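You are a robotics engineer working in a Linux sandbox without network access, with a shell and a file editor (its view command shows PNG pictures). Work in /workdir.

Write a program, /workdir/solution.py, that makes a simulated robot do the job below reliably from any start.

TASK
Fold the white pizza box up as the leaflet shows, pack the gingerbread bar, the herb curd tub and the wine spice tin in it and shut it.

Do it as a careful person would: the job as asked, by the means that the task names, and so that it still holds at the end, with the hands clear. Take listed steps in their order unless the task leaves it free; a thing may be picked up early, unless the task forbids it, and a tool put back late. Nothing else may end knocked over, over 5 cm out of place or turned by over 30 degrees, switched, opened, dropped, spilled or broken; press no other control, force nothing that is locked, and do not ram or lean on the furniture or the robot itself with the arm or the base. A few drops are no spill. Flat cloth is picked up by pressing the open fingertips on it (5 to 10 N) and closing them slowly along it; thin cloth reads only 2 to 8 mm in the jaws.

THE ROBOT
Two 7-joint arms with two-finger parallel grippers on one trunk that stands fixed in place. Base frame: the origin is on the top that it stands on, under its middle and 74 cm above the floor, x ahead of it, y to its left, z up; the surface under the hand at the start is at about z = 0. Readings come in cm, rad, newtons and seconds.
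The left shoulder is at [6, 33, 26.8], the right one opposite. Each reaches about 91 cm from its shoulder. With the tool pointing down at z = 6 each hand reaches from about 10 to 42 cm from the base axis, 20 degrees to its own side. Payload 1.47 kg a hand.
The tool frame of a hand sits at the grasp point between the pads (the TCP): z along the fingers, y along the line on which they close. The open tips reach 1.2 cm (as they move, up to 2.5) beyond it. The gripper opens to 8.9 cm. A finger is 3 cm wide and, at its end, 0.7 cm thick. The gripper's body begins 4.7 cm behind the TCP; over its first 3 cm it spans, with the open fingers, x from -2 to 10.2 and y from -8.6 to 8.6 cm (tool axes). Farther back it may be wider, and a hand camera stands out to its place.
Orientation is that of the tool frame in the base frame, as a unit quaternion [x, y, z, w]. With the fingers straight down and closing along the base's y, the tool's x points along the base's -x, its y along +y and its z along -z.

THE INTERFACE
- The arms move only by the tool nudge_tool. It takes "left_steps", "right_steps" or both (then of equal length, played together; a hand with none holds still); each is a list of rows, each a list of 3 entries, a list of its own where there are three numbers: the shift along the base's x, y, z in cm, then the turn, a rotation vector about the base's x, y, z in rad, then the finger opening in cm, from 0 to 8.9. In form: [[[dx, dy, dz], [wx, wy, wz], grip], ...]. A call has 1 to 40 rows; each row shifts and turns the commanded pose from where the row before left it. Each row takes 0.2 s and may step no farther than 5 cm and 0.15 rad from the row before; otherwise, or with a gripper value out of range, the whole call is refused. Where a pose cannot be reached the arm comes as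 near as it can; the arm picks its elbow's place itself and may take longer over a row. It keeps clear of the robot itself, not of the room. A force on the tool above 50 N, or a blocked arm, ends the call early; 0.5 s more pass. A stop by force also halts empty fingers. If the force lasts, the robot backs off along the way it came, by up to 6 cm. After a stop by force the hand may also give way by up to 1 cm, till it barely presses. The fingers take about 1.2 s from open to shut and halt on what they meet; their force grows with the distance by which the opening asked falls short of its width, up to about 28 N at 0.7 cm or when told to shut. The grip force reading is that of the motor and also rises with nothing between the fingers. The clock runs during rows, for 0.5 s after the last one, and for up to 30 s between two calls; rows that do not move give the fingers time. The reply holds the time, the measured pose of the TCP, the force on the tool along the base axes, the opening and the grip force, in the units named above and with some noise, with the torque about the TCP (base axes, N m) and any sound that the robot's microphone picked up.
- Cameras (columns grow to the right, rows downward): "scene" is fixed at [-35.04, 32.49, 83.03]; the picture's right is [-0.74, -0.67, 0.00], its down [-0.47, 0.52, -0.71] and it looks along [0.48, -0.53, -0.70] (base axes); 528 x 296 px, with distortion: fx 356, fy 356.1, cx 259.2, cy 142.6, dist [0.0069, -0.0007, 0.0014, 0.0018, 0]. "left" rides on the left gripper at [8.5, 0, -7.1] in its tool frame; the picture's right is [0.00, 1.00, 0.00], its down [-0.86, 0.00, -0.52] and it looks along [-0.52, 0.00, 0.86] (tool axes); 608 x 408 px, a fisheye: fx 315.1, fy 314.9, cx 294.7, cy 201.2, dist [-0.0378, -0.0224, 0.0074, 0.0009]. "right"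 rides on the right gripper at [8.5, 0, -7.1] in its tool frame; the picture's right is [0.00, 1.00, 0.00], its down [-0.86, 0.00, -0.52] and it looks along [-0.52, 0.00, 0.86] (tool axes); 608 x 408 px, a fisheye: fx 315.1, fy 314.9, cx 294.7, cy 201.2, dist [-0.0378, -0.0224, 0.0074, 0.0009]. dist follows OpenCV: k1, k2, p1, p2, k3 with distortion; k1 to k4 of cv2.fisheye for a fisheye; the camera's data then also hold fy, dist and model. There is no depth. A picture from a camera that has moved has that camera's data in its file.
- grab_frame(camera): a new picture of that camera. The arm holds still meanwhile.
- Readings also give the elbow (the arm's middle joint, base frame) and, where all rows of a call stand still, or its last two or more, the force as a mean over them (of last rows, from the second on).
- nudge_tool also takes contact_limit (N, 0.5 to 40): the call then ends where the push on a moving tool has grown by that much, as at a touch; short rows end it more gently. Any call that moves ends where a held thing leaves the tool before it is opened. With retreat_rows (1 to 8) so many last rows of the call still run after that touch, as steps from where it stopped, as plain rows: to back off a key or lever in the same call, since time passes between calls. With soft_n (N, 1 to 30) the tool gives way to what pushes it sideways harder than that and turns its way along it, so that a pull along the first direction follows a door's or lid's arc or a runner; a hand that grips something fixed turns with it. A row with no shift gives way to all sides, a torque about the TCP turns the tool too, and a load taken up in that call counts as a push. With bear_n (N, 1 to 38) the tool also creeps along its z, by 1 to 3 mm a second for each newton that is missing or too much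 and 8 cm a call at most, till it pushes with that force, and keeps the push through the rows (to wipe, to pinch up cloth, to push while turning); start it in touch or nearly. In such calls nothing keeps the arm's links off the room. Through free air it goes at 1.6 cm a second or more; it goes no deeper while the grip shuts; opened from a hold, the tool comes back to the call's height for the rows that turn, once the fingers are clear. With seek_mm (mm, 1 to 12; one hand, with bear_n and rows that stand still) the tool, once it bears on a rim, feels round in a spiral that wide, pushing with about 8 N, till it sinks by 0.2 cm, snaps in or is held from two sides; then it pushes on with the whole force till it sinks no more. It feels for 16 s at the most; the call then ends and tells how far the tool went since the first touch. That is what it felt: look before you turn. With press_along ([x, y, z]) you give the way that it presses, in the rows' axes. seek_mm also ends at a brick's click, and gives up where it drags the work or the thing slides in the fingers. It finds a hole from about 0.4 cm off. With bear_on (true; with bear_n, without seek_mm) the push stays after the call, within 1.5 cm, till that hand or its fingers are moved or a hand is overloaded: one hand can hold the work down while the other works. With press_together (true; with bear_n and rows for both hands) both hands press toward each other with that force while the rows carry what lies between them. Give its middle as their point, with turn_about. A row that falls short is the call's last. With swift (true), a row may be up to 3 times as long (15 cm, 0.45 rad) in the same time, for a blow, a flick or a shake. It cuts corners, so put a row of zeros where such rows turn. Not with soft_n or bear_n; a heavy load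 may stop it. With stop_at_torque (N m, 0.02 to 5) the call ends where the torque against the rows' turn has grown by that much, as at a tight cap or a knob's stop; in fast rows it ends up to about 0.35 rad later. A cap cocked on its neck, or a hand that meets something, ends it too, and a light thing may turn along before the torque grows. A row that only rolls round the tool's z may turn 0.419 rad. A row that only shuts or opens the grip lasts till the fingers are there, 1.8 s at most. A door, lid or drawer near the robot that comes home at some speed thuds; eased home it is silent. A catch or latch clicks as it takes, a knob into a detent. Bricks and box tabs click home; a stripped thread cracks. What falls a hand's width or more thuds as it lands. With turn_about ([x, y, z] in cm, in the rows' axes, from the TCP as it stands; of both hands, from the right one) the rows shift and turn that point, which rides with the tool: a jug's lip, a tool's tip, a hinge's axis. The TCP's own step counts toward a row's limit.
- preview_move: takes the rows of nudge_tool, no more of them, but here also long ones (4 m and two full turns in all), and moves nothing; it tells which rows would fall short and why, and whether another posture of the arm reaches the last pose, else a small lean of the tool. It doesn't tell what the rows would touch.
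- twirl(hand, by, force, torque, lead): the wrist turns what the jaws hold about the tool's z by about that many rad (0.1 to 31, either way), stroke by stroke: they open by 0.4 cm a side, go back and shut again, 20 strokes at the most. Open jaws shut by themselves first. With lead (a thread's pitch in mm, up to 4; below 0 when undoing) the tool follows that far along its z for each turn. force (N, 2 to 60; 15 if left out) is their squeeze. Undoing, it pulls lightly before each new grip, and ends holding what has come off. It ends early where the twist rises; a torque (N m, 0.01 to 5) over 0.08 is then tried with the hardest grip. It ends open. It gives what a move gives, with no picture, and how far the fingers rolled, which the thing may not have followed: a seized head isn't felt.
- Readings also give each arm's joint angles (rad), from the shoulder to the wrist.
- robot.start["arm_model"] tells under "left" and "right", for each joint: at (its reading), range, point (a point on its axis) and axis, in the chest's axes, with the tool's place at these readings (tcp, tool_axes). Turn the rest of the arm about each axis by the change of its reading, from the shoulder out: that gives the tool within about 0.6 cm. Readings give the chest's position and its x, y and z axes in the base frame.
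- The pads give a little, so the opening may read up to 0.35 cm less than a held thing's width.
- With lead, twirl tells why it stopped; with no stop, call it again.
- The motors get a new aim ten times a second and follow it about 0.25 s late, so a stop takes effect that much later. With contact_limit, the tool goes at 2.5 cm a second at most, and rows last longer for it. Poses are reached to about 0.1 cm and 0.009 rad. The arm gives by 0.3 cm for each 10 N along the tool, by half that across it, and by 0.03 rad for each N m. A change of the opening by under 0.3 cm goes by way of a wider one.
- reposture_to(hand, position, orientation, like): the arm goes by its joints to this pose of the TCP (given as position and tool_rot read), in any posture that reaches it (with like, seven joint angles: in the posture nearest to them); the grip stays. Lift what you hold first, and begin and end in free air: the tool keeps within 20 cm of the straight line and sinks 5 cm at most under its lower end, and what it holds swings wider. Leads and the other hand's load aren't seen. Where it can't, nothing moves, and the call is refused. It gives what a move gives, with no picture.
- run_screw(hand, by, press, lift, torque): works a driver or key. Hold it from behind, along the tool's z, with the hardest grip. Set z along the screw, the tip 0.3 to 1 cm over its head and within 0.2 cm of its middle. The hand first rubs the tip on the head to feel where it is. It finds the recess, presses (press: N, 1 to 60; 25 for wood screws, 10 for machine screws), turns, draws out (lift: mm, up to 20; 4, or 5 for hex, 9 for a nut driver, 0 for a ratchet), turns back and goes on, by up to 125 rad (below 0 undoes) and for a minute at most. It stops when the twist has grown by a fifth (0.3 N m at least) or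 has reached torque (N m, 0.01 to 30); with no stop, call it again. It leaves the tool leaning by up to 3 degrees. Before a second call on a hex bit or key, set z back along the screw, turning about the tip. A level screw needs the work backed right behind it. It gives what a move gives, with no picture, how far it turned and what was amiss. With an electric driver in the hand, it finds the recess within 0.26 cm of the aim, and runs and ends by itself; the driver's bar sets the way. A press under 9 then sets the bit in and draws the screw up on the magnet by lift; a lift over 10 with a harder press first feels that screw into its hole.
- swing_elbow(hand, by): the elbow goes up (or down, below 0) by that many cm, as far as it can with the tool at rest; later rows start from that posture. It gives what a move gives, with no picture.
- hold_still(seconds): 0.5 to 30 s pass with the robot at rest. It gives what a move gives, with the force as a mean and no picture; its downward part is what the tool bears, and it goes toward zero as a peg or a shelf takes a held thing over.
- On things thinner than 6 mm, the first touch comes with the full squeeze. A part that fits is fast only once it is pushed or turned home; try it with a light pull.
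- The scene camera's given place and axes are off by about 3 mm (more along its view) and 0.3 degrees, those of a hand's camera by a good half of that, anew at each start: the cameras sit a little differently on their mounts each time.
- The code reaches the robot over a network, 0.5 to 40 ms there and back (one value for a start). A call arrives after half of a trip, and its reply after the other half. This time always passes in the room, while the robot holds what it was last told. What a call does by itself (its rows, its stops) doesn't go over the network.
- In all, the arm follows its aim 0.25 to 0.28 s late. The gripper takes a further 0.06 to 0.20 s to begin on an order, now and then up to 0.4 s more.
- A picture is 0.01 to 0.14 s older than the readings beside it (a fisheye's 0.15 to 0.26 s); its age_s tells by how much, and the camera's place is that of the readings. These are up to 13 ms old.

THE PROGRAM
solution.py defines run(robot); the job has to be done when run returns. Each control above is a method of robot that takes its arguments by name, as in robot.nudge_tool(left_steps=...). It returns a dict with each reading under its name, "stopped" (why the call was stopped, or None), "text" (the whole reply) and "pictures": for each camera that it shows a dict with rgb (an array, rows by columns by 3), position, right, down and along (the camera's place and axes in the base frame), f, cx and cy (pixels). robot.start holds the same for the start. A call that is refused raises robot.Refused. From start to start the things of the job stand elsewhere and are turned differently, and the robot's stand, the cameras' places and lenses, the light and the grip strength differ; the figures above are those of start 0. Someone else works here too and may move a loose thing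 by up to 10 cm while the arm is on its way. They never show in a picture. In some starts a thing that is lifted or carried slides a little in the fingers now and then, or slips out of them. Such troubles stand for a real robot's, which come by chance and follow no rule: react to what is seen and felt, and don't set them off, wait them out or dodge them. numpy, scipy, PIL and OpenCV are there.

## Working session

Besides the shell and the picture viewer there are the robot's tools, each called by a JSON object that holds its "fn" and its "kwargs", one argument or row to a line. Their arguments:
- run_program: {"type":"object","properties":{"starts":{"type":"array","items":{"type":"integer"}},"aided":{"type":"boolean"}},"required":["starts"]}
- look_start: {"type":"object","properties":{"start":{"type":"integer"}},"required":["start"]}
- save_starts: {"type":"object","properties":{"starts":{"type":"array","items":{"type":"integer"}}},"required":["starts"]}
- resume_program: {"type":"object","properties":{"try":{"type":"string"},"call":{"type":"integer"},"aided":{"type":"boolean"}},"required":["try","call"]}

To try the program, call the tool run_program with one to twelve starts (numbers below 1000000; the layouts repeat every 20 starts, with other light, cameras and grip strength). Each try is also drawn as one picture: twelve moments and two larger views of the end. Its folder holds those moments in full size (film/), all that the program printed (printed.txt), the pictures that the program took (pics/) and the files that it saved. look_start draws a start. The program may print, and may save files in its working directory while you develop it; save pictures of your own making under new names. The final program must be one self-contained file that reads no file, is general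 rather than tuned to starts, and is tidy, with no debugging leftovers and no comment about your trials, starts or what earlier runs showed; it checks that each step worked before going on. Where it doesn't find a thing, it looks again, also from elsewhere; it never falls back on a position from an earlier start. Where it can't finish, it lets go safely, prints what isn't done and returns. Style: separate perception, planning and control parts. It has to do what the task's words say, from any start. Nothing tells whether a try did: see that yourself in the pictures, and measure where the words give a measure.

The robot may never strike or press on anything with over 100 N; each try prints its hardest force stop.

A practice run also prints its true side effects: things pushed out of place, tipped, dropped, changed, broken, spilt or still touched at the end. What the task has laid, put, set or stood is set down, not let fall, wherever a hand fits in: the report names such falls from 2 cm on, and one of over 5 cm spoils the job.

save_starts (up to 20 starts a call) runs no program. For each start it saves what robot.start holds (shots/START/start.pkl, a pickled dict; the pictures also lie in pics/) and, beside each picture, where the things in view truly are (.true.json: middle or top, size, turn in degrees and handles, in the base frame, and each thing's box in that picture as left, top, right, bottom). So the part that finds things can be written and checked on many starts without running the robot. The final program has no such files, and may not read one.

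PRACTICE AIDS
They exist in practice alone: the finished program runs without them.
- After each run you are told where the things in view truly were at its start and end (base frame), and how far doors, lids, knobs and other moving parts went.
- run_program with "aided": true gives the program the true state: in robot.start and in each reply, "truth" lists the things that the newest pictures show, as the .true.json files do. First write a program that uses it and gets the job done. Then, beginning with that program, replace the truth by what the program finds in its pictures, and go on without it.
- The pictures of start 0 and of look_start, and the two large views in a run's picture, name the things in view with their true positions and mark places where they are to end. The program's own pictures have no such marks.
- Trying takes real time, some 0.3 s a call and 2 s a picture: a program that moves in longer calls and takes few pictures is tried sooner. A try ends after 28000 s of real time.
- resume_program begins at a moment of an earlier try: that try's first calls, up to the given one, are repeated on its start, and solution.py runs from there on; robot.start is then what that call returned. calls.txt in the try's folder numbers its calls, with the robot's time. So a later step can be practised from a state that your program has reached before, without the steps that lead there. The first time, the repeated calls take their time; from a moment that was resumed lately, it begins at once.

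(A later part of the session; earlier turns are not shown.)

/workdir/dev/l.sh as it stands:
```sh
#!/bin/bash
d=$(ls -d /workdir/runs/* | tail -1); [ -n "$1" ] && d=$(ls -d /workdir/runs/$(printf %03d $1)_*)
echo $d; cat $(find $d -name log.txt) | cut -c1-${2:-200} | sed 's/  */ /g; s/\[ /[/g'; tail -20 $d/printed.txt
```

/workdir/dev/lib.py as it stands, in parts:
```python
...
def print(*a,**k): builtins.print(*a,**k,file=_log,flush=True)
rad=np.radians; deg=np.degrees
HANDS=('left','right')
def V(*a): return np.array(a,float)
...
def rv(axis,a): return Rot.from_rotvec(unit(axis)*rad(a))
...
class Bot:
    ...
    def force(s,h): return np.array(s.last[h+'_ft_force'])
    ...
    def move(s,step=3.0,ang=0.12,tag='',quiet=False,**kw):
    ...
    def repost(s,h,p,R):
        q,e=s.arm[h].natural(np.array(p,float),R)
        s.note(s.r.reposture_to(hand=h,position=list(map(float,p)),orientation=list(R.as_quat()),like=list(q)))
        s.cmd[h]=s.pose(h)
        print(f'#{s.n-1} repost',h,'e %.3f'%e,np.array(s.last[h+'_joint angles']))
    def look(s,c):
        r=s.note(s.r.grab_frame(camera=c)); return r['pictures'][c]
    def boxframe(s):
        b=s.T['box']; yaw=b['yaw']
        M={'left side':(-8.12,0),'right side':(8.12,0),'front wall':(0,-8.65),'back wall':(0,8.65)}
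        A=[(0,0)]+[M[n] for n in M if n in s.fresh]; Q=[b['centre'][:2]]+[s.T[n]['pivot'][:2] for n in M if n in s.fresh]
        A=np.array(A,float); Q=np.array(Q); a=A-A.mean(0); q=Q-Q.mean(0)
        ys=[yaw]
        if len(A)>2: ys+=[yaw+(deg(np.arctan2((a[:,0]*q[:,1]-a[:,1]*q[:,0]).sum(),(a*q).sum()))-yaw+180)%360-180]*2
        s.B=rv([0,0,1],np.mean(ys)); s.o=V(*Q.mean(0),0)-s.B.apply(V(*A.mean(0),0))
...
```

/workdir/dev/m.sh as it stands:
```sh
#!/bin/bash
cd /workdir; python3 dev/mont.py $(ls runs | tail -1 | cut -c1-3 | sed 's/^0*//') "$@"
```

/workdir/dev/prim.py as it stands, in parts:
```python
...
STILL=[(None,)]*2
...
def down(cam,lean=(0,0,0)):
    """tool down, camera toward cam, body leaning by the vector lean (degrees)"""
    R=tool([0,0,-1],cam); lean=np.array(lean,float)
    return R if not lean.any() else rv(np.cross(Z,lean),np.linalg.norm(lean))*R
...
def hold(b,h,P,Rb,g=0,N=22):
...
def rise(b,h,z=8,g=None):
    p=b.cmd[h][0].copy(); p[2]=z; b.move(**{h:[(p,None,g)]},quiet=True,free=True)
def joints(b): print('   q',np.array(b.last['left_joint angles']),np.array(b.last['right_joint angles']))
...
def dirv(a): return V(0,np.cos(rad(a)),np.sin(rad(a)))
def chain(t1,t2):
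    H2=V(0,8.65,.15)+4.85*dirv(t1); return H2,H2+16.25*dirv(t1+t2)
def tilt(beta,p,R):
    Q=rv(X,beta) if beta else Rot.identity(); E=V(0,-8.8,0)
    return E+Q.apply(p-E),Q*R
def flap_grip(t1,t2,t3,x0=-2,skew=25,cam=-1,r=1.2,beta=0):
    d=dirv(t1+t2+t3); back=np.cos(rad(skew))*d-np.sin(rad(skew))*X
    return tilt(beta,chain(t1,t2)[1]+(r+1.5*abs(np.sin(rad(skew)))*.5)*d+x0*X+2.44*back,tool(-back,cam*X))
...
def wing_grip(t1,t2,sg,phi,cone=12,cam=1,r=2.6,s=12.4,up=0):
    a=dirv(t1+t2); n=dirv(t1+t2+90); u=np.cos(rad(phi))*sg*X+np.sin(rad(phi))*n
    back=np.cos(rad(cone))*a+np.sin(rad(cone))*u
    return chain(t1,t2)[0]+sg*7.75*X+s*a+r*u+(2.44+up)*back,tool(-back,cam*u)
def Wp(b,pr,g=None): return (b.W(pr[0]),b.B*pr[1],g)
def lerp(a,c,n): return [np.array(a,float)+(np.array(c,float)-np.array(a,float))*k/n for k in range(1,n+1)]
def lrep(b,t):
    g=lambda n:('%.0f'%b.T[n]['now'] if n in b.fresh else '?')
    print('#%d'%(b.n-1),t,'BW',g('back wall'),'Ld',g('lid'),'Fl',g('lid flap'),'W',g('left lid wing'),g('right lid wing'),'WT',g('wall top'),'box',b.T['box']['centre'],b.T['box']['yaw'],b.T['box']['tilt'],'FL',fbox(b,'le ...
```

```bash
cd /workdir; dev/l.sh; ls runs/042_start1/pics | grep png
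```

```text
/workdir/runs/042_start1
#2 press BW 0 Ld -0 Fl ? W 0 0 WT 82 box [21.1, -7.2, 0.1] -178.0 0 FL [1.4 -3.8 12.3] FR [0.2 -4.3 19. ] w 0.04 0.0
#4 rest BW 0 Ld -0 Fl ? W 0 0 WT 82 box [20.9, -7.4, 0.2] -178.0 0 FL [0.1 1. 0.5] FR [0.6 -0.1 -0.3] w 0.04 0.0
#6 repost left e 0.000 [0.94 -0.1 0.01 2.44 0.18 0.91 0.86]
#10 pinched BW 0 Ld -0 Fl 0 W 0 ? WT 83 box [20.9, -7.3, 0.2] -178.0 0 FL [0.8 -0. 0. ] FR [-0.3 -0.3 -1.1] w 0.96 0.0
BW=0 FW=90 IW=98 LBE=82 LLW=0 LS=90 Ld=-0 LF=0 RBE=83 RS=90 WT=83 box [20.9, -7.3, 0.2] -178.0 t0
#11 slid BW -0 Ld 0 Fl 0 W 0 ? WT 83 box [24.0, 4.9, 0.2] 180.0 0 FL [0.3 -0.6 1. ] FR [-0.2 -0.9 -0.8] w 0.96 0.0
#13 tilted BW -3 Ld -2 Fl 0 W 0 ? WT 83 box [24.0, 5.5, 3.1] 180.0 20 FL [-0.3 0.1 -0.3] FR [-0.4 0.1 0.2] w 0.96 0.0
#14 repost right e 0.000 [-0.32 -0.14 -0.05 2.47 0.46 1.58 -0.73]
#17 around BW ? Ld -2 Fl 0 W 0 0 WT 83 box [24.0, 5.5, 3.1] 180.0 20 FL [-0.4 -0.7 -0.1] FR [0.2 -0.1 0.1] w 0.96 7.03
#18 caught BW ? Ld -1 Fl 32 W 0 0 WT 83 box [24.0, 5.4, 3.1] 180.0 19 FL [-0.5 3.4 -0.1] FR [-0.8 -2.2 0.3] w 0.96 0.32
#20 down BW ? Ld 12 Fl 16 W 0 0 WT 83 box [23.9, 4.9, 0.5] 180.0 2 FL [0. 0. 0.5] FR [-0.6 -1. -1.2] w 0.96 0.29
hold left (2, -1) d 1.27 [1.7 6.8 17.5] [1.01 -0.07 0.07 2.9 0.43 0.18 0.65]
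#28 (50, 20, 5) BW 59 Ld 8 Fl 8 W 0 ? WT 83 box [24.1, 5.2, 0.2] 179.0 0 FL [0.7 6.3 17.7] FR [-1.1 -2.6 -8.3] w 0.0 0.32
#29 (70, 22, -8) BW 82 Ld 6 Fl -3 W 0 ? WT 83 box [24.1, 5.4, 0.2] 180.0 1 FL [1.2 3.2 21.5] FR [-1.5 0.1 -10.3] w 0.0 0.32
#30 (85, 20, -15) BW 90 Ld 11 Fl -11 W 0 ? WT 83 box [24.1, 5.5, 0.2] -180.0 0 FL [-0.5 1.6 22.4] FR [-2.4 2.9 -9.1] w 0.0 0.3
#31 (65, 40, -15) BW 90 Ld 7 Fl -6 W 0 ? WT 83 box [24.1, 5.5, 0.1] 180.0 0 FL [-1. 2.5 20.8] FR [-3.5 -0. 3.7] w 0.0 0.3
#32 (50, 55, -15) BW 66 Ld 34 Fl -10 W 0 ? WT 83 box [24.1, 5.5, 0.1] 180.0 0 FL [-0.2 1.9 20.7] FR [-1.2 -0.5 6.7] w 0.0 0.3
#33 (47, 24, -8) BW 58 Ld 8 Fl -3 W 0 ? WT 83 box [24.0, 5.4, 0.2] 179.0 0 FL [1.3 3.2 20. ] FR [0.3 -3.5 -7.7] w 0.0 0.32
#37 rest BW 38 Ld 11 Fl -1 W 0 ? WT 83 box [24.0, 5.4, 0.1] 179.0 0 FL [1. 3.2 20.3] FR [0.1 -0.3 0.1] w 0.0 5.01
 q [1. -0.07 0.07 2.9 0.43 0.18 0.65] [-0.15 -0.41 0.26 2.3 0.56 1.69 -0.11]
183_left.png
190_left.png
191_scene.png
196_scene.png
199_right.png
202_right.png
219_scene.png
222_right.png
```

```bash
cd /workdir; tail -1 runs/042_start1/calls.txt; cat dev/lib.py dev/prim.py - > solution.py <<'E'
def run(robot):
    b=Bot(robot); b.look('scene'); b.boxframe(); b.grip['left']=0
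    hold(b,'left',(2,-1),down(-X,-Y*8),0,22)
    t=(38,11,0)
    b.move(right=[Wp(b,flap_grip(*t),5)],quiet=True); b.move(right=[(None,None,0)],quiet=True); b.look('right'); lrep(b,'pinch')
    for u in ((45,45,-10),(22,85,-15),(38,45,-5)):
        b.move(right=[Wp(b,flap_grip(*q)) for q in lerp(t,u,6)]+STILL,quiet=True); b.look('scene'); lrep(b,u); t=u
    b.move(right=[(None,None,5)],quiet=True); p,R=flap_grip(*t)
    b.move(right=[Wp(b,(p-R.apply(Z)*8,R))],quiet=True); b.look('right'); b.look('scene'); lrep(b,'rest'); joints(b)
    t1,t2=b.T['back wall']['now'],b.T['lid']['now']
    for sg in (-1,1):
        b.repost('right',*Wp(b,wing_grip(t1,t2,sg,15,up=11))[:2]); b.look('right')
        b.move(right=[Wp(b,wing_grip(t1,t2,sg,15),4.5)],quiet=True); b.move(right=[(None,None,0)],quiet=True); b.look('scene'); lrep(b,'pinch')
        for w in ((30,45,60),(75,90),(100,112)):
            b.move(right=[Wp(b,wing_grip(t1,t2,sg,f)) for f in w]+STILL,quiet=True); lrep(b,w)
        b.look('right'); lrep(b,'top'); joints(b)
        b.move(right=[Wp(b,wing_grip(t1,t2,sg,f)) for f in (95,80,65)],quiet=True); b.move(right=[(None,None,2.5)],quiet=True)
        b.move(right=[Wp(b,wing_grip(t1,t2,sg,65,up=11))],quiet=True,free=True); b.look('right'); lrep(b,'rest')
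    t=(t1,t2,0); p,R=flap_grip(*t)
    b.repost('right',*Wp(b,(p-R.apply(Z)*7,R))[:2])
    b.move(right=[(None,None,5)],quiet=True); b.move(right=[Wp(b,(p,R),5)],quiet=True); b.move(right=[(None,None,0)],quiet=True); b.look('right'); lrep(b,'pinch')
    for u in ((30,32,55),(22,26,108),(32,36,60)):
        b.move(right=[Wp(b,flap_grip(*q)) for q in lerp(t,u,6)]+STILL,quiet=True); b.look('scene'); lrep(b,u); t=u
    b.move(right=[(None,None,3)],quiet=True); p,R=flap_grip(*t)
    b.move(right=[Wp(b,(p-R.apply(Z)*5,R))],quiet=True,free=True); b.look('right'); b.look('scene'); lrep(b,'rest'); joints(b)
E
```

```text
186 334.8 s grab_frame
```

{"fn": "resume_program", "kwargs": {
  "try": "042_start1",
  "call": 186,
  "aided": true
}}

```text
start 1: the program crashed; ended at 366 s after 30 calls; force stops 0; side effects: pbox is still touched; picture: runs/043_start1/film.png
truly, at the start (base frame, cm): white pizza box middle [16.6, -8.4, 0.2], turned -174.0 degrees; gingerbread bar middle [33.4, -47.8, 1.0], turned 51.0 degrees; white pizza box inside top [16.7, -8.6, 0.3], turned -174.0 degrees; herb curd tub middle [19.0, 18.1, 1.3], turned 158.0 degrees; wine spice tin middle [33.4, 19.9, 1.1], turned -19.0 degrees; leaflet middle [49.8, -11.4, 13.3], turned -93.0 degrees; white pizza box left front ear middle [26.0, 3.9, 0.2], turned to -0.0 degrees (shut 90.0, open 0.0); white pizza box left lid wing middle [28.4, -29.2, 0.2], turned to 0.0 degrees (shut 90.0, open 0.0); white pizza box left back ear middle [28.3, -18.2, 0.2], turned to 0.0 degrees (shut 90.0, open 0.0); white pizza box left side middle [27.1, -7.3, 0.2], turned to 0.0 degrees (shut 90.0, open 0.0); white pizza box lid middle [18.9, -29.9, 0.2], turned to 0.0 degrees (shut 90.0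, open 0.0); white pizza box back wall middle [17.8, -19.4, 0.2], turned to -0.0 degrees (shut 90.0, open 0.0); white pizza box lid flap middle [19.9, -39.9, 0.2], turned to 0.0 degrees (shut 90.0, open 0.0); white pizza box front wall middle [15.5, 2.6, 0.2], turned to -0.0 degrees (shut 90.0, open 0.0); white pizza box wall top middle [15.2, 5.4, 0.2], turned to -0.0 degrees (shut 90.0, open 0.0); white pizza box inner wall middle [14.9, 8.0, 0.2], turned to 0.0 degrees (shut 90.0, open 0.0)
truly, at the end (base frame, cm): white pizza box middle [24.0, 5.9, 0.1], turned 179.0 degrees; gingerbread bar middle [33.4, -47.8, 1.0], turned 51.0 degrees; white pizza box inside top [24.0, 5.7, 0.3], turned 179.0 degrees; wine spice tin middle [33.4, 19.9, 1.1], turned -19.0 degrees; white pizza box right side middle [15.8, 6.0, 2.6], turned to 89.5 degrees (shut 90.0, open 0.0); white pizza box inner wall middle [24.1, 13.9, 2.7], turned to 96.5 degrees (shut 90.0, open 0.0); white pizza box front wall middle [24.1, 14.6, 2.6], turned to 89.4 degrees (shut 90.0, open 0.0); white pizza box wall top middle [24.1, 14.2, 5.0], turned to 82.6 degrees (shut 90.0, open 0.0); white pizza box right back ear middle [18.4, -2.7, 2.6], turned to 83.3 degrees (shut 90.0, open 0.0); white pizza box left side middle [32.2, 5.8, 2.6], turned to 89.0 degrees (shut 90.0, open 0.0); white pizza box left back ear middle [29.4, -2.8, 2.6], turned to 82.6 degrees (shut 90.0, open 0.0); white pizza box back wall middle [23.9, -5.1, 0.6], turned to 11.1 degrees (shut 90.0, open 0.0); white pizza box lid flap middle [23.8, -18.1, 15.9], turned to 2.1 degrees (shut 90.0, open 0.0); white pizza box left lid wing middle [32.6, -11.2, 8.9], turned to 56.6 degrees (shut 90.0, open 0.0); white pizza box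 lid middle [23.8, -12.2, 7.7], turned to 43.3 degrees (shut 90.0, open 0.0); white pizza box right lid wing middle [14.3, -12.3, 8.0], turned to 0.0 degrees (shut 90.0, open 0.0)
truly, parts that move: white pizza box left front ear turns from 90 (shut) to 0 (open) degrees: -0 at the start, -0 to 89.6 on the way, 89.6 at the end; white pizza box left lid wing turns from 90 (shut) to 0 (open) degrees: 0 at the start, 0 to 111.8 on the way, 56.6 at the end; white pizza box left back ear turns from 90 (shut) to 0 (open) degrees: 0 at the start, 0 to 90.1 on the way, 82.6 at the end; white pizza box left side turns from 90 (shut) to 0 (open) degrees: 0 at the start, 0 to 89.7 on the way, 89 at the end; white pizza box lid turns from 90 (shut) to 0 (open) degrees: 0 at the start, -1.5 to 98.5 on the way, 43.3 at the end; white pizza box back wall turns from 90 (shut) to 0 (open) degrees: -0 at the start, -5.4 to 90.5 on the way, 11.1 at the end; white pizza box lid flap turns from 90 (shut) to 0 (open) degrees: 0 at the start, -10.9 to 31.6 on the way, 2.1 at the end; white pizza box front wall turns from 90 (shut) to 0 (open) degrees: -0 at the start, -0 to 90.5 on the way, 89.4 at the end
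Traceback (most recent call last):
  File "solution.py", line 475, in run
    b.repost('right',*Wp(b,wing_grip(t1,t2,sg,15,up=11))[:2]); b.look('right')
    ~~~~~~~~^^^^^^^^^^^^^^^^^^^^^^^^^^^^^^^^^^^^^^^^^^^^^^^^^
  File "solution.py", line 117, in repost
    s.note(s.r.reposture_to(hand=h,position=list(map(float,p)),orientation=list(R.as_quat()),like=list(q)))
           ~~~~~~~~~~~~~~~~^^^^^^^^^^^^^^^^^^^^^^^^^^^^^^^^^^^^^^^^^^^^^^^^^^^^^^^^^^^^^^^^^^^^^^^^^^^^^^^
Refused: it found no way there; nothing moved
```

```bash
cd /workdir; dev/l.sh; ls runs/043_start1/pics | grep png | tr '\n' ' '
```

```text
/workdir/runs/043_start1
hold left (2, -1) d 0.40 [9.52 -8.37 37. ] [0.97 -0.11 0.07 2.92 0.34 0.23 0.72]
#6 pinch BW 11 Ld 38 Fl 8 W 0 0 WT 83 box [23.9, 6.1, 0.1] 179.0 0 FL [7.7 -6. 33.9] FR [-2.6 4.8 4.9] w 0.0 0.01
#8 (45, 45, -10) BW 21 Ld 65 Fl 7 W 0 0 WT 83 box [23.9, 6.0, 0.1] 179.0 0 FL [7.6 -5.1 36. ] FR [-0.5 0.9 2.1] w 0.0 0.01
#10 (22, 85, -15) BW 0 Ld 98 Fl 7 W 0 0 WT 83 box [23.9, 6.0, 0.1] 179.0 0 FL [7. -4.7 34.7] FR [2.5 -1.3 9.9] w 0.0 0.01
#12 (38, 45, -5) BW 13 Ld 67 Fl 3 W 0 0 WT 83 box [23.9, 6.0, 0.1] 180.0 0 FL [8.2 -6.2 35.7] FR [0.2 1.1 0.8] w 0.0 0.01
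#16 rest BW 14 Ld 43 Fl 2 W 0 0 WT 83 box [23.9, 6.0, 0.1] 180.0 0 FL [6.1 -5. 34.5] FR [-0.4 0.2 1.2] w 0.0 4.99
 q [0.97 -0.1 0.07 2.92 0.33 0.23 0.72] [-0.12 -0.35 0.48 2.14 0.48 1.68 0.24]
#17 repost right e 0.000 [0.06 -0.37 -0.03 2.44 0.53 1.31 -0.47]
#21 pinch BW 14 Ld 41 Fl 2 W 13 ? WT 83 box [24.0, 6.0, 0.1] 180.0 0 FL [5.9 -5.2 33.6] FR [-0.1 -2.5 -0.1] w 0.0 0.36
#22 (30, 45, 60) BW 12 Ld 44 Fl 2 W 59 ? WT 83 box [24.0, 6.0, 0.1] 180.0 0 FL [5.3 -4.8 33.5] FR [-1.5 -1.9 0.2] w 0.0 0.33
#23 (75, 90) BW 12 Ld 44 Fl 2 W 90 ? WT 83 box [24.0, 5.9, 0.1] 180.0 0 FL [5.7 -4.5 33.7] FR [0.4 -2.7 -0.2] w 0.0 0.33
#24 (100, 112) BW 12 Ld 44 Fl 2 W 112 ? WT 83 box [24.0, 5.9, 0.1] 179.0 0 FL [5.3 -4. 32.8] FR [-1.1 -2.7 -1.3] w 0.0 0.33
#25 top BW 12 Ld 44 Fl 2 W 112 ? WT 83 box [24.0, 5.9, 0.1] 179.0 0 FL [5.3 -4. 32.8] FR [-1.1 -2.7 -1.3] w 0.0 0.33
 q [0.97 -0.1 0.07 2.92 0.34 0.23 0.71] [0.49 -0.66 0.05 2.93 0.53 0.66 -1.77]
#29 rest BW 11 Ld 43 Fl 2 W 57 0 WT 83 box [24.0, 5.9, 0.1] 179.0 0 FL [4.3 -3.4 31.4] FR [-0.3 -0. 0.3] w 0.0 2.47
Traceback (most recent call last):
  File "solution.py", line 475, in run
    b.repost('right',*Wp(b,wing_grip(t1,t2,sg,15,up=11))[:2]); b.look('right')
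    ~~~~~~~~^^^^^^^^^^^^^^^^^^^^^^^^^^^^^^^^^^^^^^^^^^^^^^^^^
  File "solution.py", line 117, in repost
    s.note(s.r.reposture_to(hand=h,position=list(map(float,p)),orientation=list(R.as_quat()),like=list(q)))
           ~~~~~~~~~~~~~~~~^^^^^^^^^^^^^^^^^^^^^^^^^^^^^^^^^^^^^^^^^^^^^^^^^^^^^^^^^^^^^^^^^^^^^^^^^^^^^^^
Refused: it found no way there; nothing moved
223_right.png 224_scene.png 229_right.png 231_scene.png 233_scene.png 235_scene.png 238_right.png 239_scene.png 241_right.png 244_scene.png 248_right.png 252_right.png 
```

```bash
cd /workdir; cat dev/mont.py | head -30; dev/m.sh 0.8 3 223 229 241 248 252 244
```

```text
import sys,cv2,numpy as np,glob,os
# usage: mont.py run scale cols names...
run=glob.glob('/workdir/runs/%03d_*'%int(sys.argv[1]))[0]; sc=float(sys.argv[2]); cols=int(sys.argv[3])
fs=[f for f in sorted(glob.glob(run+'/pics/*.png')) if not os.path.basename(f).startswith('000')]
if len(sys.argv)>4:
    if sys.argv[4]=='film': fs=sorted(glob.glob(run+'/film/*.png')); sel=sys.argv[5:]
    elif sys.argv[4]=='own': fs=sorted(f for f in glob.glob(run+'/*.png')+glob.glob(run+'/*/*.png') if '/pics/' not in f and '/film' not in f); sel=sys.argv[5:]
    else: sel=sys.argv[4:]
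    if sel: fs=[fs[int(i)] for i in sel]
ims=[]
for f in fs:
    im=cv2.imread(f)
    if f.endswith(('_left.png','_right.png')) and '/pics/' in f: im=cv2.rotate(im,cv2.ROTATE_180)
    im=cv2.resize(im,None,fx=sc,fy=sc,interpolation=cv2.INTER_CUBIC if sc>1 else cv2.INTER_AREA)
    cv2.putText(im,os.path.basename(f)[:-4],(4,16),0,.5,(0,255,255),1); ims.append(im)
h=max(i.shape[0] for i in ims); w=max(i.shape[1] for i in ims)
ims=[cv2.copyMakeBorder(i,0,h-i.shape[0],0,w-i.shape[1],0) for i in ims]
while len(ims)%cols: ims.append(np.zeros_like(ims[0]))
cv2.imwrite('/workdir/tmp/a.png',np.vstack([np.hstack(ims[i:i+cols]) for i in range(0,len(ims),cols)]))
print(len(fs),'pictures')Traceback (most recent call last):
  File "/workdir/dev/mont.py", line 9, in <module>
    if sel: fs=[fs[int(i)] for i in sel]
                ~~^^^^^^^^
IndexError: list index out of range
```

View /workdir/tmp/a.png

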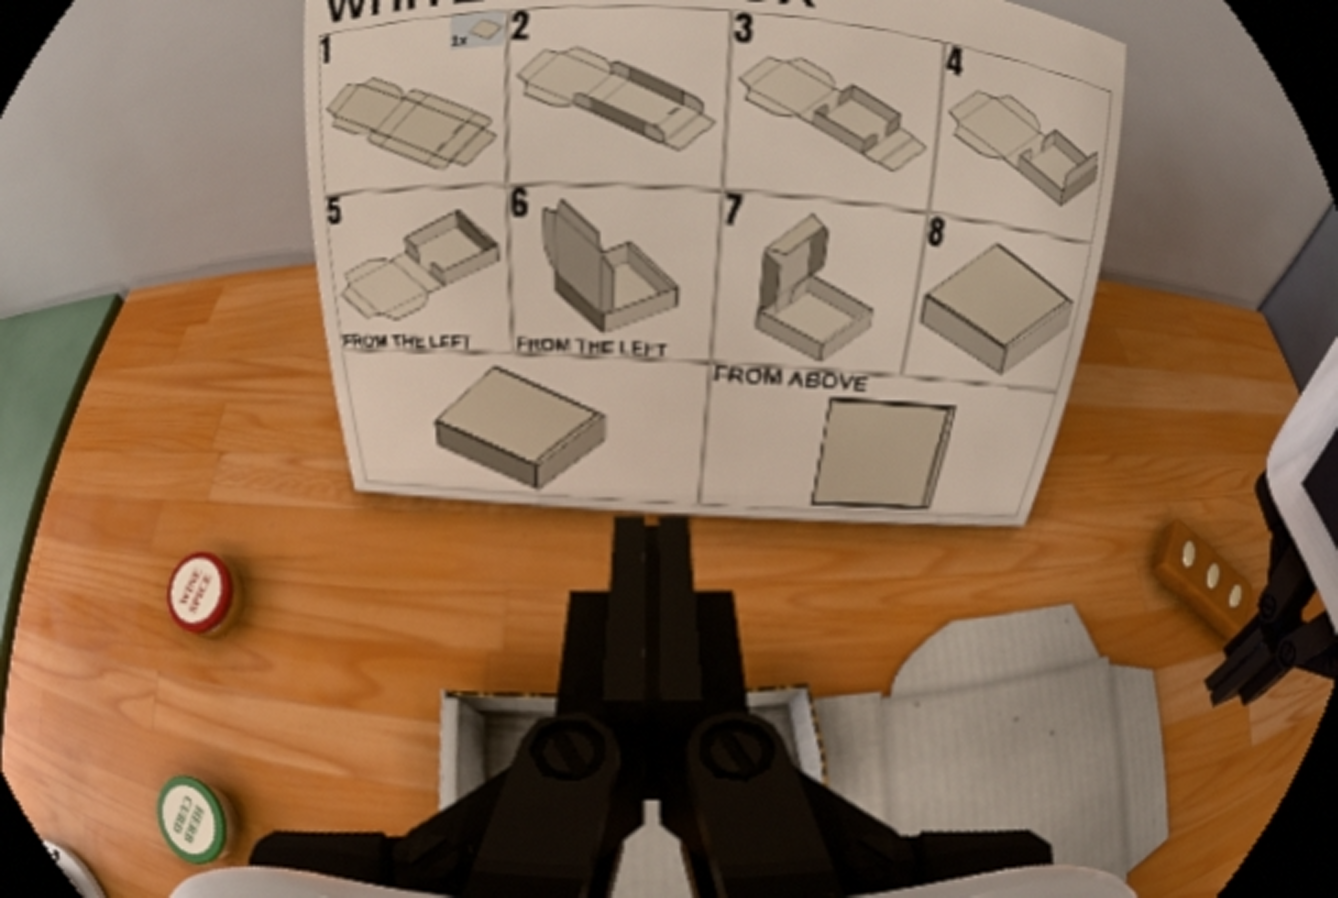

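```bash
cd /workdir; dev/m.sh 0.8 3 0 2 8 10 11 9
```

```text
6 pictures
```

View /workdir/tmp/a.png

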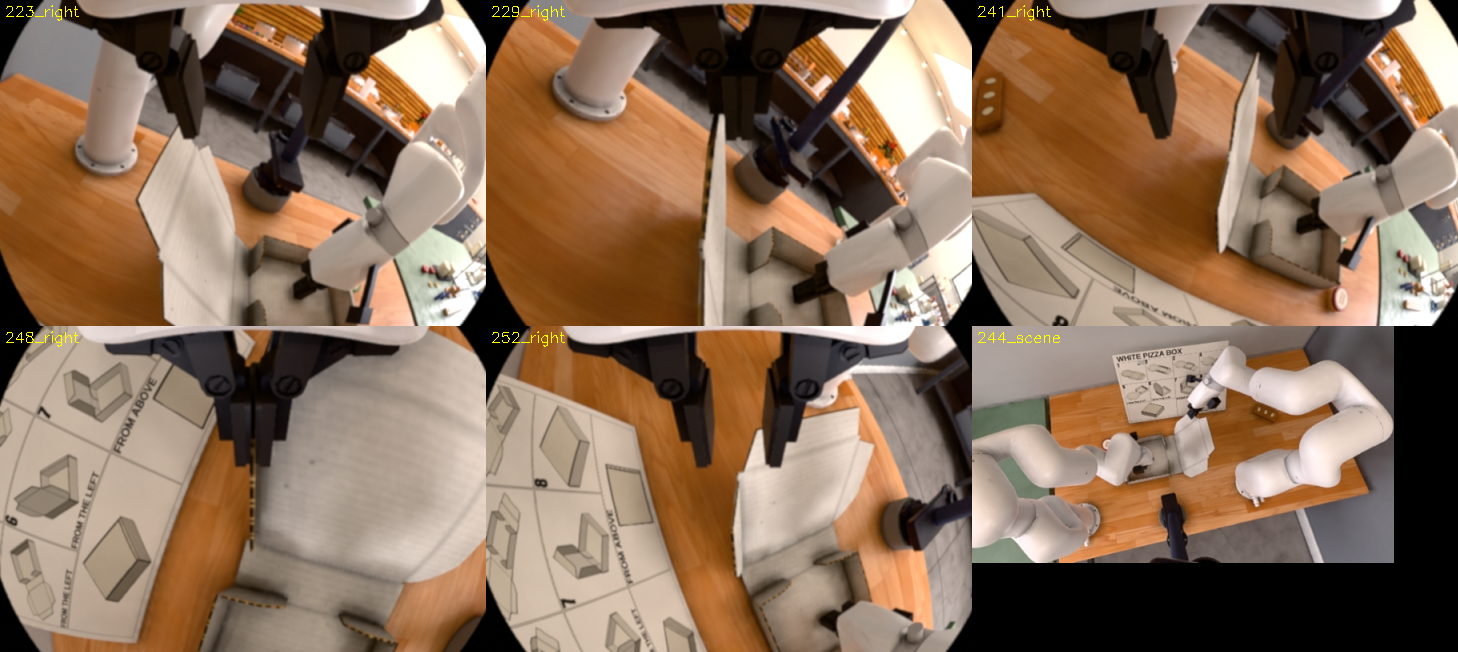

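```bash
cd /workdir; cat >> dev/prim.py <<'E'
def back(pr,d): return pr[0]-pr[1].apply(Z)*d,pr[1]
E
cat dev/lib.py dev/prim.py - > solution.py <<'E'
def run(robot):
    b=Bot(robot); b.look('scene'); b.boxframe(); b.grip['left']=0
    b.move(left=[(b.cmd['left'][0]-V(0,0,.5),)],quiet=True)
    t=(38,11,0)
    b.move(right=[Wp(b,back(flap_grip(*t),8),5),Wp(b,flap_grip(*t),5)],quiet=True); b.move(right=[(None,None,0)],quiet=True); b.look('right'); lrep(b,'pinch')
    for u in ((45,45,-10),(27,88,-15),(38,45,-5)):
        b.move(right=[Wp(b,flap_grip(*q)) for q in lerp(t,u,6)]+STILL,quiet=True); b.look('scene'); lrep(b,u); t=u
    b.move(right=[(None,None,5)],quiet=True)
    b.move(right=[Wp(b,back(flap_grip(*t),8))],quiet=True); b.look('right'); b.look('scene'); lrep(b,'rest'); joints(b)
    t1,t2=b.T['back wall']['now'],b.T['lid']['now']
    for sg in (-1,1):
        if sg<0: b.repost('right',*Wp(b,wing_grip(t1,t2,sg,15,up=11))[:2])
        else: b.move(right=[Wp(b,wing_grip(t1,t2,sg,90,up=11)),Wp(b,wing_grip(t1,t2,sg,25,up=11))],quiet=True)
        b.move(right=[Wp(b,wing_grip(t1,t2,sg,25,up=11),4.5),Wp(b,wing_grip(t1,t2,sg,25),4.5)],quiet=True); b.move(right=[(None,None,0)],quiet=True); b.look('right'); lrep(b,'pinch'); joints(b)
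        b.move(right=[Wp(b,wing_grip(t1,t2,sg,f)) for f in (45,60,75,90,100,112)]+STILL,quiet=True)
        b.look('right'); lrep(b,'top'); joints(b)
        b.move(right=[Wp(b,wing_grip(t1,t2,sg,f)) for f in (95,80,65)],quiet=True); b.move(right=[(None,None,2.5)],quiet=True)
        b.move(right=[Wp(b,wing_grip(t1,t2,sg,65,up=11))],quiet=True,free=True); b.look('right'); lrep(b,'rest')
    t=(t1,t2,0)
    b.repost('right',*Wp(b,back(flap_grip(*t),7))[:2])
    b.move(right=[(None,None,5)],quiet=True); b.move(right=[Wp(b,flap_grip(*t),5)],quiet=True); b.move(right=[(None,None,0)],quiet=True); b.look('right'); lrep(b,'pinch')
    for u in ((28,32,55),(22,26,108),(30,36,60)):
        b.move(right=[Wp(b,flap_grip(*q)) for q in lerp(t,u,6)]+STILL,quiet=True); b.look('scene'); lrep(b,u); t=u
    b.move(right=[(None,None,3)],quiet=True)
    b.move(right=[Wp(b,back(flap_grip(*t),5))],quiet=True,free=True); b.look('right'); b.look('scene'); lrep(b,'rest'); joints(b)
E
```

```text
(no output)
```

{"fn": "resume_program", "kwargs": {
  "try": "042_start1",
  "call": 186,
  "aided": true
}}

```text
start 1: the program ran to its end; ended at 392 s after 50 calls; force stops 0; side effects: pbox is still touched; picture: runs/044_start1/film.png
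truly, at the start (base frame, cm): white pizza box middle [16.6, -8.4, 0.2], turned -174.0 degrees; gingerbread bar middle [33.4, -47.8, 1.0], turned 51.0 degrees; white pizza box inside top [16.7, -8.6, 0.3], turned -174.0 degrees; herb curd tub middle [19.0, 18.1, 1.3], turned 158.0 degrees; wine spice tin middle [33.4, 19.9, 1.1], turned -19.0 degrees; leaflet middle [49.8, -11.4, 13.3], turned -93.0 degrees; white pizza box left front ear middle [26.0, 3.9, 0.2], turned to -0.0 degrees (shut 90.0, open 0.0); white pizza box left lid wing middle [28.4, -29.2, 0.2], turned to 0.0 degrees (shut 90.0, open 0.0); white pizza box left back ear middle [28.3, -18.2, 0.2], turned to 0.0 degrees (shut 90.0, open 0.0); white pizza box left side middle [27.1, -7.3, 0.2], turned to 0.0 degrees (shut 90.0, open 0.0); white pizza box lid middle [18.9, -29.9, 0.2], turned to 0.0 degrees (shut 90.0, open 0.0); white pizza box back wall middle [17.8, -19.4, 0.2], turned to -0.0 degrees (shut 90.0, open 0.0); white pizza box lid flap middle [19.9, -39.9, 0.2], turned to 0.0 degrees (shut 90.0, open 0.0); white pizza box front wall middle [15.5, 2.6, 0.2], turned to -0.0 degrees (shut 90.0, open 0.0); white pizza box wall top middle [15.2, 5.4, 0.2], turned to -0.0 degrees (shut 90.0, open 0.0); white pizza box inner wall middle [14.9, 8.0, 0.2], turned to 0.0 degrees (shut 90.0, open 0.0)
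truly, at the end (base frame, cm): white pizza box middle [24.2, 5.3, 0.1], turned 179.0 degrees; gingerbread bar middle [33.4, -47.8, 1.0], turned 51.0 degrees; white pizza box inside top [24.2, 5.1, 0.3], turned 179.0 degrees; herb curd tub middle [19.0, 18.1, 1.3], turned 158.0 degrees; wine spice tin middle [33.4, 19.9, 1.1], turned -19.0 degrees; white pizza box right side middle [16.0, 5.4, 2.6], turned to 89.2 degrees (shut 90.0, open 0.0); white pizza box inner wall middle [24.2, 13.2, 2.7], turned to 96.5 degrees (shut 90.0, open 0.0); white pizza box lid flap middle [24.0, -12.9, 19.3], turned to 53.1 degrees (shut 90.0, open 0.0); white pizza box front wall middle [24.2, 14.0, 2.6], turned to 89.4 degrees (shut 90.0, open 0.0); white pizza box wall top middle [24.2, 13.6, 5.0], turned to 82.6 degrees (shut 90.0, open 0.0); white pizza box right back ear middle [18.6, -3.3, 2.6], turned to 83.7 degrees (shut 90.0, open 0.0); white pizza box left side middle [32.4, 5.2, 2.6], turned to 88.8 degrees (shut 90.0, open 0.0); white pizza box left front ear middle [29.5, 13.6, 2.6], turned to 89.6 degrees (shut 90.0, open 0.0); white pizza box back wall middle [24.0, -5.4, 1.4], turned to 31.4 degrees (shut 90.0, open 0.0); white pizza box left back ear middle [29.6, -3.4, 2.6], turned to 83.1 degrees (shut 90.0, open 0.0); white pizza box left lid wing middle [32.7, -9.5, 11.1], turned to 57.9 degrees (shut 90.0, open 0.0)
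truly, parts that move: white pizza box left front ear turns from 90 (shut) to 0 (open) degrees: -0 at the start, -0 to 89.6 on the way, 89.6 at the end; white pizza box left lid wing turns from 90 (shut) to 0 (open) degrees: 0 at the start, 0 to 112 on the way, 57.9 at the end; white pizza box left back ear turns from 90 (shut) to 0 (open) degrees: 0 at the start, 0 to 85.8 on the way, 83.1 at the end; white pizza box left side turns from 90 (shut) to 0 (open) degrees: 0 at the start, 0 to 89.1 on the way, 88.8 at the end; white pizza box lid turns from 90 (shut) to 0 (open) degrees: 0 at the start, 0 to 86.3 on the way, 35.4 at the end; white pizza box back wall turns from 90 (shut) to 0 (open) degrees: -0 at the start, -0 to 46.5 on the way, 31.4 at the end; white pizza box lid flap turns from 90 (shut) to 0 (open) degrees: 0 at the start, -13.8 to 105.3 on the way, 53.1 at the end; white pizza box front wall turns from 90 (shut) to 0 (open) degrees: -0 at the start, -0 to 89.4 on the way, 89.4 at the end
```

```bash
cd /workdir; dev/l.sh; ls runs/044_start1/pics | grep png | tr '\n' ' '
```

```text
/workdir/runs/044_start1
#5 pinch BW 38 Ld 11 Fl 0 W ? ? WT 83 box [24.0, 5.4, 0.1] 179.0 0 FL [2.7 0.2 35. ] FR [0.9 0.5 -0.1] w 0.02 0.3
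#7 (45, 45, -10) BW 46 Ld 43 Fl -9 W 0 ? WT 83 box [24.1, 5.4, 0.1] 180.0 0 FL [3.5 -1. 33.3] FR [0.2 0.5 3.1] w 0.02 0.33
#9 (27, 88, -15) BW 28 Ld 86 Fl -14 W ? ? WT 83 box [24.1, 5.4, 0.1] 180.0 0 FL [3.8 -2.8 34.8] FR [2.4 -0.6 2.7] w 0.02 0.3
#11 (38, 45, -5) BW 38 Ld 45 Fl -5 W 0 ? WT 83 box [24.1, 5.4, 0.1] 180.0 0 FL [2.1 -2.6 35.1] FR [-1. -0. 0.] w 0.02 0.32
#15 rest BW 38 Ld 41 Fl -2 W ? ? WT 83 box [24.1, 5.4, 0.1] 180.0 0 FL [3.7 -2.1 35.2] FR [-0.2 -0. 0.5] w 0.02 4.94
 q [1.01 -0.07 0.07 2.9 0.43 0.18 0.64] [-0.14 -0.36 0.5 2.14 0.49 1.69 0.24]
#16 repost right e 0.000 [0.49 -0.25 0. 2.13 0.22 1.37 0.17]
#19 pinch BW 40 Ld ? Fl -2 W 24 ? WT 83 box [24.1, 5.4, 0.1] 180.0 0 FL [2.2 -1.6 34.6] FR [2.5 -0.3 0.7] w 0.02 0.3
 q [1.01 -0.07 0.07 2.9 0.43 0.18 0.64] [0.54 -0.19 0.07 2.38 0.24 1.06 0.04]
#21 top BW 44 Ld 35 Fl -2 W 112 ? WT 83 box [24.1, 5.4, 0.1] 179.0 0 FL [2.7 -1.6 33.8] FR [-4.8 0. 0.2] w 0.02 0.28
 q [1.01 -0.07 0.07 2.9 0.44 0.18 0.64] [0.73 -0.37 0.1 2.56 -0.03 0.9 -1.09]
#25 rest BW 41 Ld 38 Fl -2 W ? ? WT 83 box [24.1, 5.3, 0.1] 179.0 0 FL [1.3 -1.4 33.5] FR [0.5 0.4 -0.4] w 0.02 2.49
#29 pinch BW 42 Ld ? Fl -2 W ? 24 WT 83 box [24.1, 5.3, 0.1] 179.0 0 FL [2.9 -0.9 34.2] FR [-2.3 -0.3 -0.6] w 0.02 0.31
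 q [1.01 -0.07 0.07 2.9 0.44 0.18 0.64] [1.22 -0.9 0.19 2.92 -0.02 0.97 -1.32]
#31 top BW 43 Ld 35 Fl -2 W ? 111 WT 83 box [24.1, 5.3, 0.1] 179.0 0 FL [2.4 0.6 33.7] FR [-4.4 -0.8 -1. ] w 0.02 0.31
 q [1.01 -0.07 0.07 2.9 0.44 0.18 0.64] [0.81 -0.61 0.28 2.7 0.26 1.08 -0.27]
#35 rest BW 42 Ld 36 Fl -2 W ? ? WT 83 box [24.1, 5.3, 0.1] 179.0 0 FL [2.2 -1.4 32.7] FR [0.1 0.8 -0.1] w 0.02 2.49
#36 repost right e 0.000 [0.45 -0.32 -0.01 2.2 0.35 1.59 0.37]
#40 pinch BW 42 Ld 37 Fl 0 W ? ? WT 83 box [24.1, 5.3, 0.1] 179.0 0 FL [2.5 -0.1 33. ] FR [0.5 1.2 0.1] w 0.02 0.3
#42 (28, 32, 55) BW 28 Ld 33 Fl 53 W 58 ? WT 83 box [24.1, 5.3, 0.1] 179.0 0 FL [2.2 0.2 32.8] FR [2.3 -1.6 -0.4] w 0.02 0.33
#44 (22, 26, 108) BW 18 Ld 32 Fl 105 W 58 ? WT 83 box [24.1, 5.3, 0.1] 179.0 0 FL [1.1 -0.3 32.6] FR [2.3 0. 0. ] w 0.02 0.29
#46 (30, 36, 60) BW 31 Ld 35 Fl 59 W 58 ? WT 83 box [24.1, 5.3, 0.1] 179.0 0 FL [1. 0.2 32.9] FR [2.9 0.1 0.2] w 0.02 0.29
#50 rest BW 31 Ld ? Fl 53 W 58 ? WT 83 box [24.2, 5.3, 0.1] 179.0 0 FL [2. 0.2 32.6] FR [-0.5 -0.3 0.2] w 0.02 2.99
 q [1.01 -0.07 0.07 2.9 0.44 0.18 0.64] [0.54 0.16 0.31 1.85 -0.07 1.88 1.02]
224_right.png 225_scene.png 229_right.png 231_scene.png 233_scene.png 235_scene.png 238_right.png 239_scene.png 243_right.png 245_right.png 249_right.png 254_right.png 256_right.png 260_right.png 265_right.png 267_scene.png 269_scene.png 271_scene.png 274_right.png 275_scene.png 
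```

```bash
cd /workdir
cat >> dev/prim.py <<'E'
def side_grip(sg,cam,up=0,y=0): return V(sg*8.1,y,2.2+2.44+up),down(cam)
def pack(b,h,name,P,cam,g,zt):
    t=b.T[name]; c=V(*t['centre'][:2],0); R=b.B*down(cam)
    Rg=R
    if 'bar' in name:
        d=V(np.cos(rad(t['yaw'])),np.sin(rad(t['yaw'])),0); Rg=down(d*np.sign(d@V(1,.3,0)))
    b.repost(h,c+Z*14,Rg)
    b.move(**{h:[(None,None,g+2.5)]},quiet=True)
    b.move(**{h:[(c+Z*(zt+2.35),None,g+2.5)]},quiet=True); b.move(**{h:[(None,None,0)]},quiet=True)
    b.move(**{h:[(c+Z*12,)]+STILL*3},quiet=True); print(name,'w',b.last[h+'_width'],b.last[h+'_mean force'])
    e=b.W(*P,0)
    b.move(**{h:[(e+Z*12,R),(e+Z*(zt+2.35+.9),R)]},quiet=True); b.move(**{h:[(e+Z*(zt+2.35+.3),R)]+STILL},step=.2,quiet=True); print('  set',b.force(h)); joints(b)
    b.move(**{h:[(None,None,g+.8)]},quiet=True); b.move(**{h:[(e+Z*16,)]},quiet=True,free=True)
def wing_peg(t1,t2,sg,x,s=11.5,d=1.9,lean=18,fw=8,up=0):
    R=down(-sg*X,sg*X*lean+Y*fw); P=chain(t1,t2)[0]+s*dirv(t1+t2)+d*dirv(t1+t2+90)+sg*x*X+up*Z
    return P-R.apply(V(1.5,0,2.44)),R
E
cat dev/lib.py dev/prim.py - > solution.py <<'E'
def run(robot):
    b=Bot(robot); b.look('scene'); b.boxframe(); b.grip['left']=0
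    rise(b,'left',14); b.move(right=[(V(28,-24,26),)],quiet=True); b.repost('right',V(28,-28,22),down(X))
    b.repost('left',*Wp(b,side_grip(-1,Y,9))[:2]); b.move(left=[(None,None,3.5)],quiet=True)
    b.move(left=[Wp(b,side_grip(-1,Y))],quiet=True); b.move(left=[(None,None,0)],quiet=True); lrep(b,'pinch')
    W=[]
    for q in lerp((*b.o[:2],180),(19,0,270),10):
        b.o=V(q[0],q[1],0); b.B=rv(Z,q[2]); W.append(Wp(b,side_grip(-1,Y)))
    b.move(left=W,quiet=True); b.move(left=[(None,None,3)],quiet=True); b.move(left=[Wp(b,side_grip(-1,Y,11))],quiet=True,free=True)
    b.move(left=[(V(26,22,20),)],quiet=True); b.look('left'); b.look('scene'); b.look('right'); b.boxframe(); lrep(b,'turned'); joints(b)
    pack(b,'right','gingerbread bar',(0,4.3),-X,4.5,.5)
    b.move(right=[(V(26,-24,20),)],quiet=True)
    pack(b,'left','herb curd tub',(3.3,-2.3),X,5.5,.8)
    pack(b,'left','wine spice tin',(-3.3,-2.3),X,5.3,.7)
    b.look('left'); b.look('scene'); b.boxframe(); lrep(b,'packed'); print([(n,b.B.inv().apply(b.T[n]['centre']-b.o)) for n in b.T if n[-3:] in('bar','tub','tin')])
    t=(b.T['back wall']['now'],b.T['lid']['now']); SG={'left':-1,'right':1}
    b.move(left=[(V(26,20,28),)],quiet=True)
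    for h in HANDS: b.repost(h,*Wp(b,wing_peg(*t,SG[h],12.5,up=6))[:2])
    b.move(**{h:[(None,None,0)] for h in HANDS},quiet=True)
    b.move(**{h:[Wp(b,wing_peg(*t,SG[h],11.5))] for h in HANDS},quiet=True); b.look('scene'); b.look('left'); b.look('right'); lrep(b,'beside'); joints(b)
    b.move(**{h:[Wp(b,wing_peg(*t,SG[h],7.4))]+STILL for h in HANDS},step=.5,quiet=True); b.look('left'); lrep(b,'squeezed')
    for u in ((45,45),(62,58),(75,62),(85,66),(87,73)):
        b.move(**{h:[Wp(b,wing_peg(*q,SG[h],7.4)) for q in lerp(t,u,5)]+STILL for h in HANDS},quiet=True); b.look('left'); lrep(b,u); t=u
    b.look('scene'); joints(b)
    b.move(**{h:[Wp(b,wing_peg(*t,SG[h],9.5))]+STILL for h in HANDS},step=.5,quiet=True); b.look('left'); lrep(b,'let go')
    b.move(**{h:[Wp(b,wing_peg(*t,SG[h],12,up=8))]+STILL*8 for h in HANDS},quiet=True); b.look('left'); b.look('scene'); lrep(b,'up')
E
```

```text
(no output)
```

{"fn": "resume_program", "kwargs": {
  "try": "044_start1",
  "call": 236,
  "aided": true
}}

```text
start 1: the program ran to its end; ended at 498 s after 71 calls; force stops 0; side effects: none; picture: runs/045_start1/film.png
truly, at the start (base frame, cm): white pizza box middle [16.6, -8.4, 0.2], turned -174.0 degrees; gingerbread bar middle [33.4, -47.8, 1.0], turned 51.0 degrees; white pizza box inside top [16.7, -8.6, 0.3], turned -174.0 degrees; herb curd tub middle [19.0, 18.1, 1.3], turned 158.0 degrees; wine spice tin middle [33.4, 19.9, 1.1], turned -19.0 degrees; leaflet middle [49.8, -11.4, 13.3], turned -93.0 degrees; white pizza box left front ear middle [26.0, 3.9, 0.2], turned to -0.0 degrees (shut 90.0, open 0.0); white pizza box left lid wing middle [28.4, -29.2, 0.2], turned to 0.0 degrees (shut 90.0, open 0.0); white pizza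 box left back ear middle [28.3, -18.2, 0.2], turned to 0.0 degrees (shut 90.0, open 0.0); white pizza box left side middle [27.1, -7.3, 0.2], turned to 0.0 degrees (shut 90.0, open 0.0); white pizza box lid middle [18.9, -29.9, 0.2], turned to 0.0 degrees (shut 90.0, open 0.0); white pizza box back wall middle [17.8, -19.4, 0.2], turned to -0.0 degrees (shut 90.0, open 0.0); white pizza box lid flap middle [19.9, -39.9, 0.2], turned to 0.0 degrees (shut 90.0, open 0.0); white pizza box front wall middle [15.5, 2.6, 0.2], turned to -0.0 degrees (shut 90.0, open 0.0); white pizza box wall top middle [15.2, 5.4, 0.2], turned to -0.0 degrees (shut 90.0, open 0.0); white pizza box inner wall middle [14.9, 8.0, 0.2], turned to 0.0 degrees (shut 90.0, open 0.0)
truly, at the end (base frame, cm): white pizza box middle [17.3, 0.0, 0.2], turned -91.0 degrees; white pizza box left lid wing middle [18.9, 7.4, 6.8], turned to 98.7 degrees (shut 90.0, open 0.0); white pizza box right lid wing middle [18.7, -7.5, 6.8], turned to 98.0 degrees (shut 90.0, open 0.0); white pizza box left side middle [17.4, 8.1, 2.6], turned to 89.9 degrees (shut 90.0, open 0.0); white pizza box right side middle [17.2, -8.2, 2.6], turned to 89.1 degrees (shut 90.0, open 0.0); white pizza box lid flap middle [10.8, 0.1, 11.0], turned to 52.5 degrees (shut 90.0, open 0.0); white pizza box lid middle [19.9, -0.1, 8.3], turned to 79.9 degrees (shut 90.0, open 0.0); white pizza box right back ear middle [22.8, -7.9, 2.6], turned to 172.0 degrees (shut 90.0, open 0.0); white pizza box left back ear middle [23.1, 7.7, 2.5], turned to 172.0 degrees (shut 90.0, open 0.0); white pizza box left front ear middle [9.0, 5.3, 2.6], turned to 89.6 degrees (shut 90.0, open 0.0); white pizza box right front ear middle [8.9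, -5.1, 2.6], turned to 89.6 degrees (shut 90.0, open 0.0); white pizza box wall top middle [8.9, 0.1, 5.0], turned to 82.6 degrees (shut 90.0, open 0.0); white pizza box inner wall middle [9.3, 0.1, 2.7], turned to 96.5 degrees (shut 90.0, open 0.0); white pizza box front wall middle [8.6, 0.1, 2.6], turned to 89.5 degrees (shut 90.0, open 0.0); white pizza box back wall middle [26.6, -0.2, 2.5], turned to 74.4 degrees (shut 90.0, open 0.0); leaflet middle [49.8, -11.4, 13.3], turned -93.0 degrees
truly, parts that move: white pizza box left front ear turns from 90 (shut) to 0 (open) degrees: -0 at the start, -0 to 89.6 on the way, 89.6 at the end; white pizza box left lid wing turns from 90 (shut) to 0 (open) degrees: 0 at the start, 0 to 112 on the way, 98.7 at the end; white pizza box left back ear turns from 90 (shut) to 0 (open) degrees: 0 at the start, 0 to 172 on the way, 172 at the end; white pizza box left side turns from 90 (shut) to 0 (open) degrees: 0 at the start, 0 to 90.1 on the way, 89.9 at the end; white pizza box lid turns from 90 (shut) to 0 (open) degrees: 0 at the start, 0 to 86.3 on the way, 79.9 at the end; white pizza box back wall turns from 90 (shut) to 0 (open) degrees: -0 at the start, -0 to 74.4 on the way, 74.4 at the end; white pizza box lid flap turns from 90 (shut) to 0 (open) degrees: 0 at the start, -13.8 to 105.3 on the way, 52.5 at the end; white pizza box front wall turns from 90 (shut) to 0 (open) degrees: -0 at the start, -0 to 89.5 on the way, 89.5 at the end
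```

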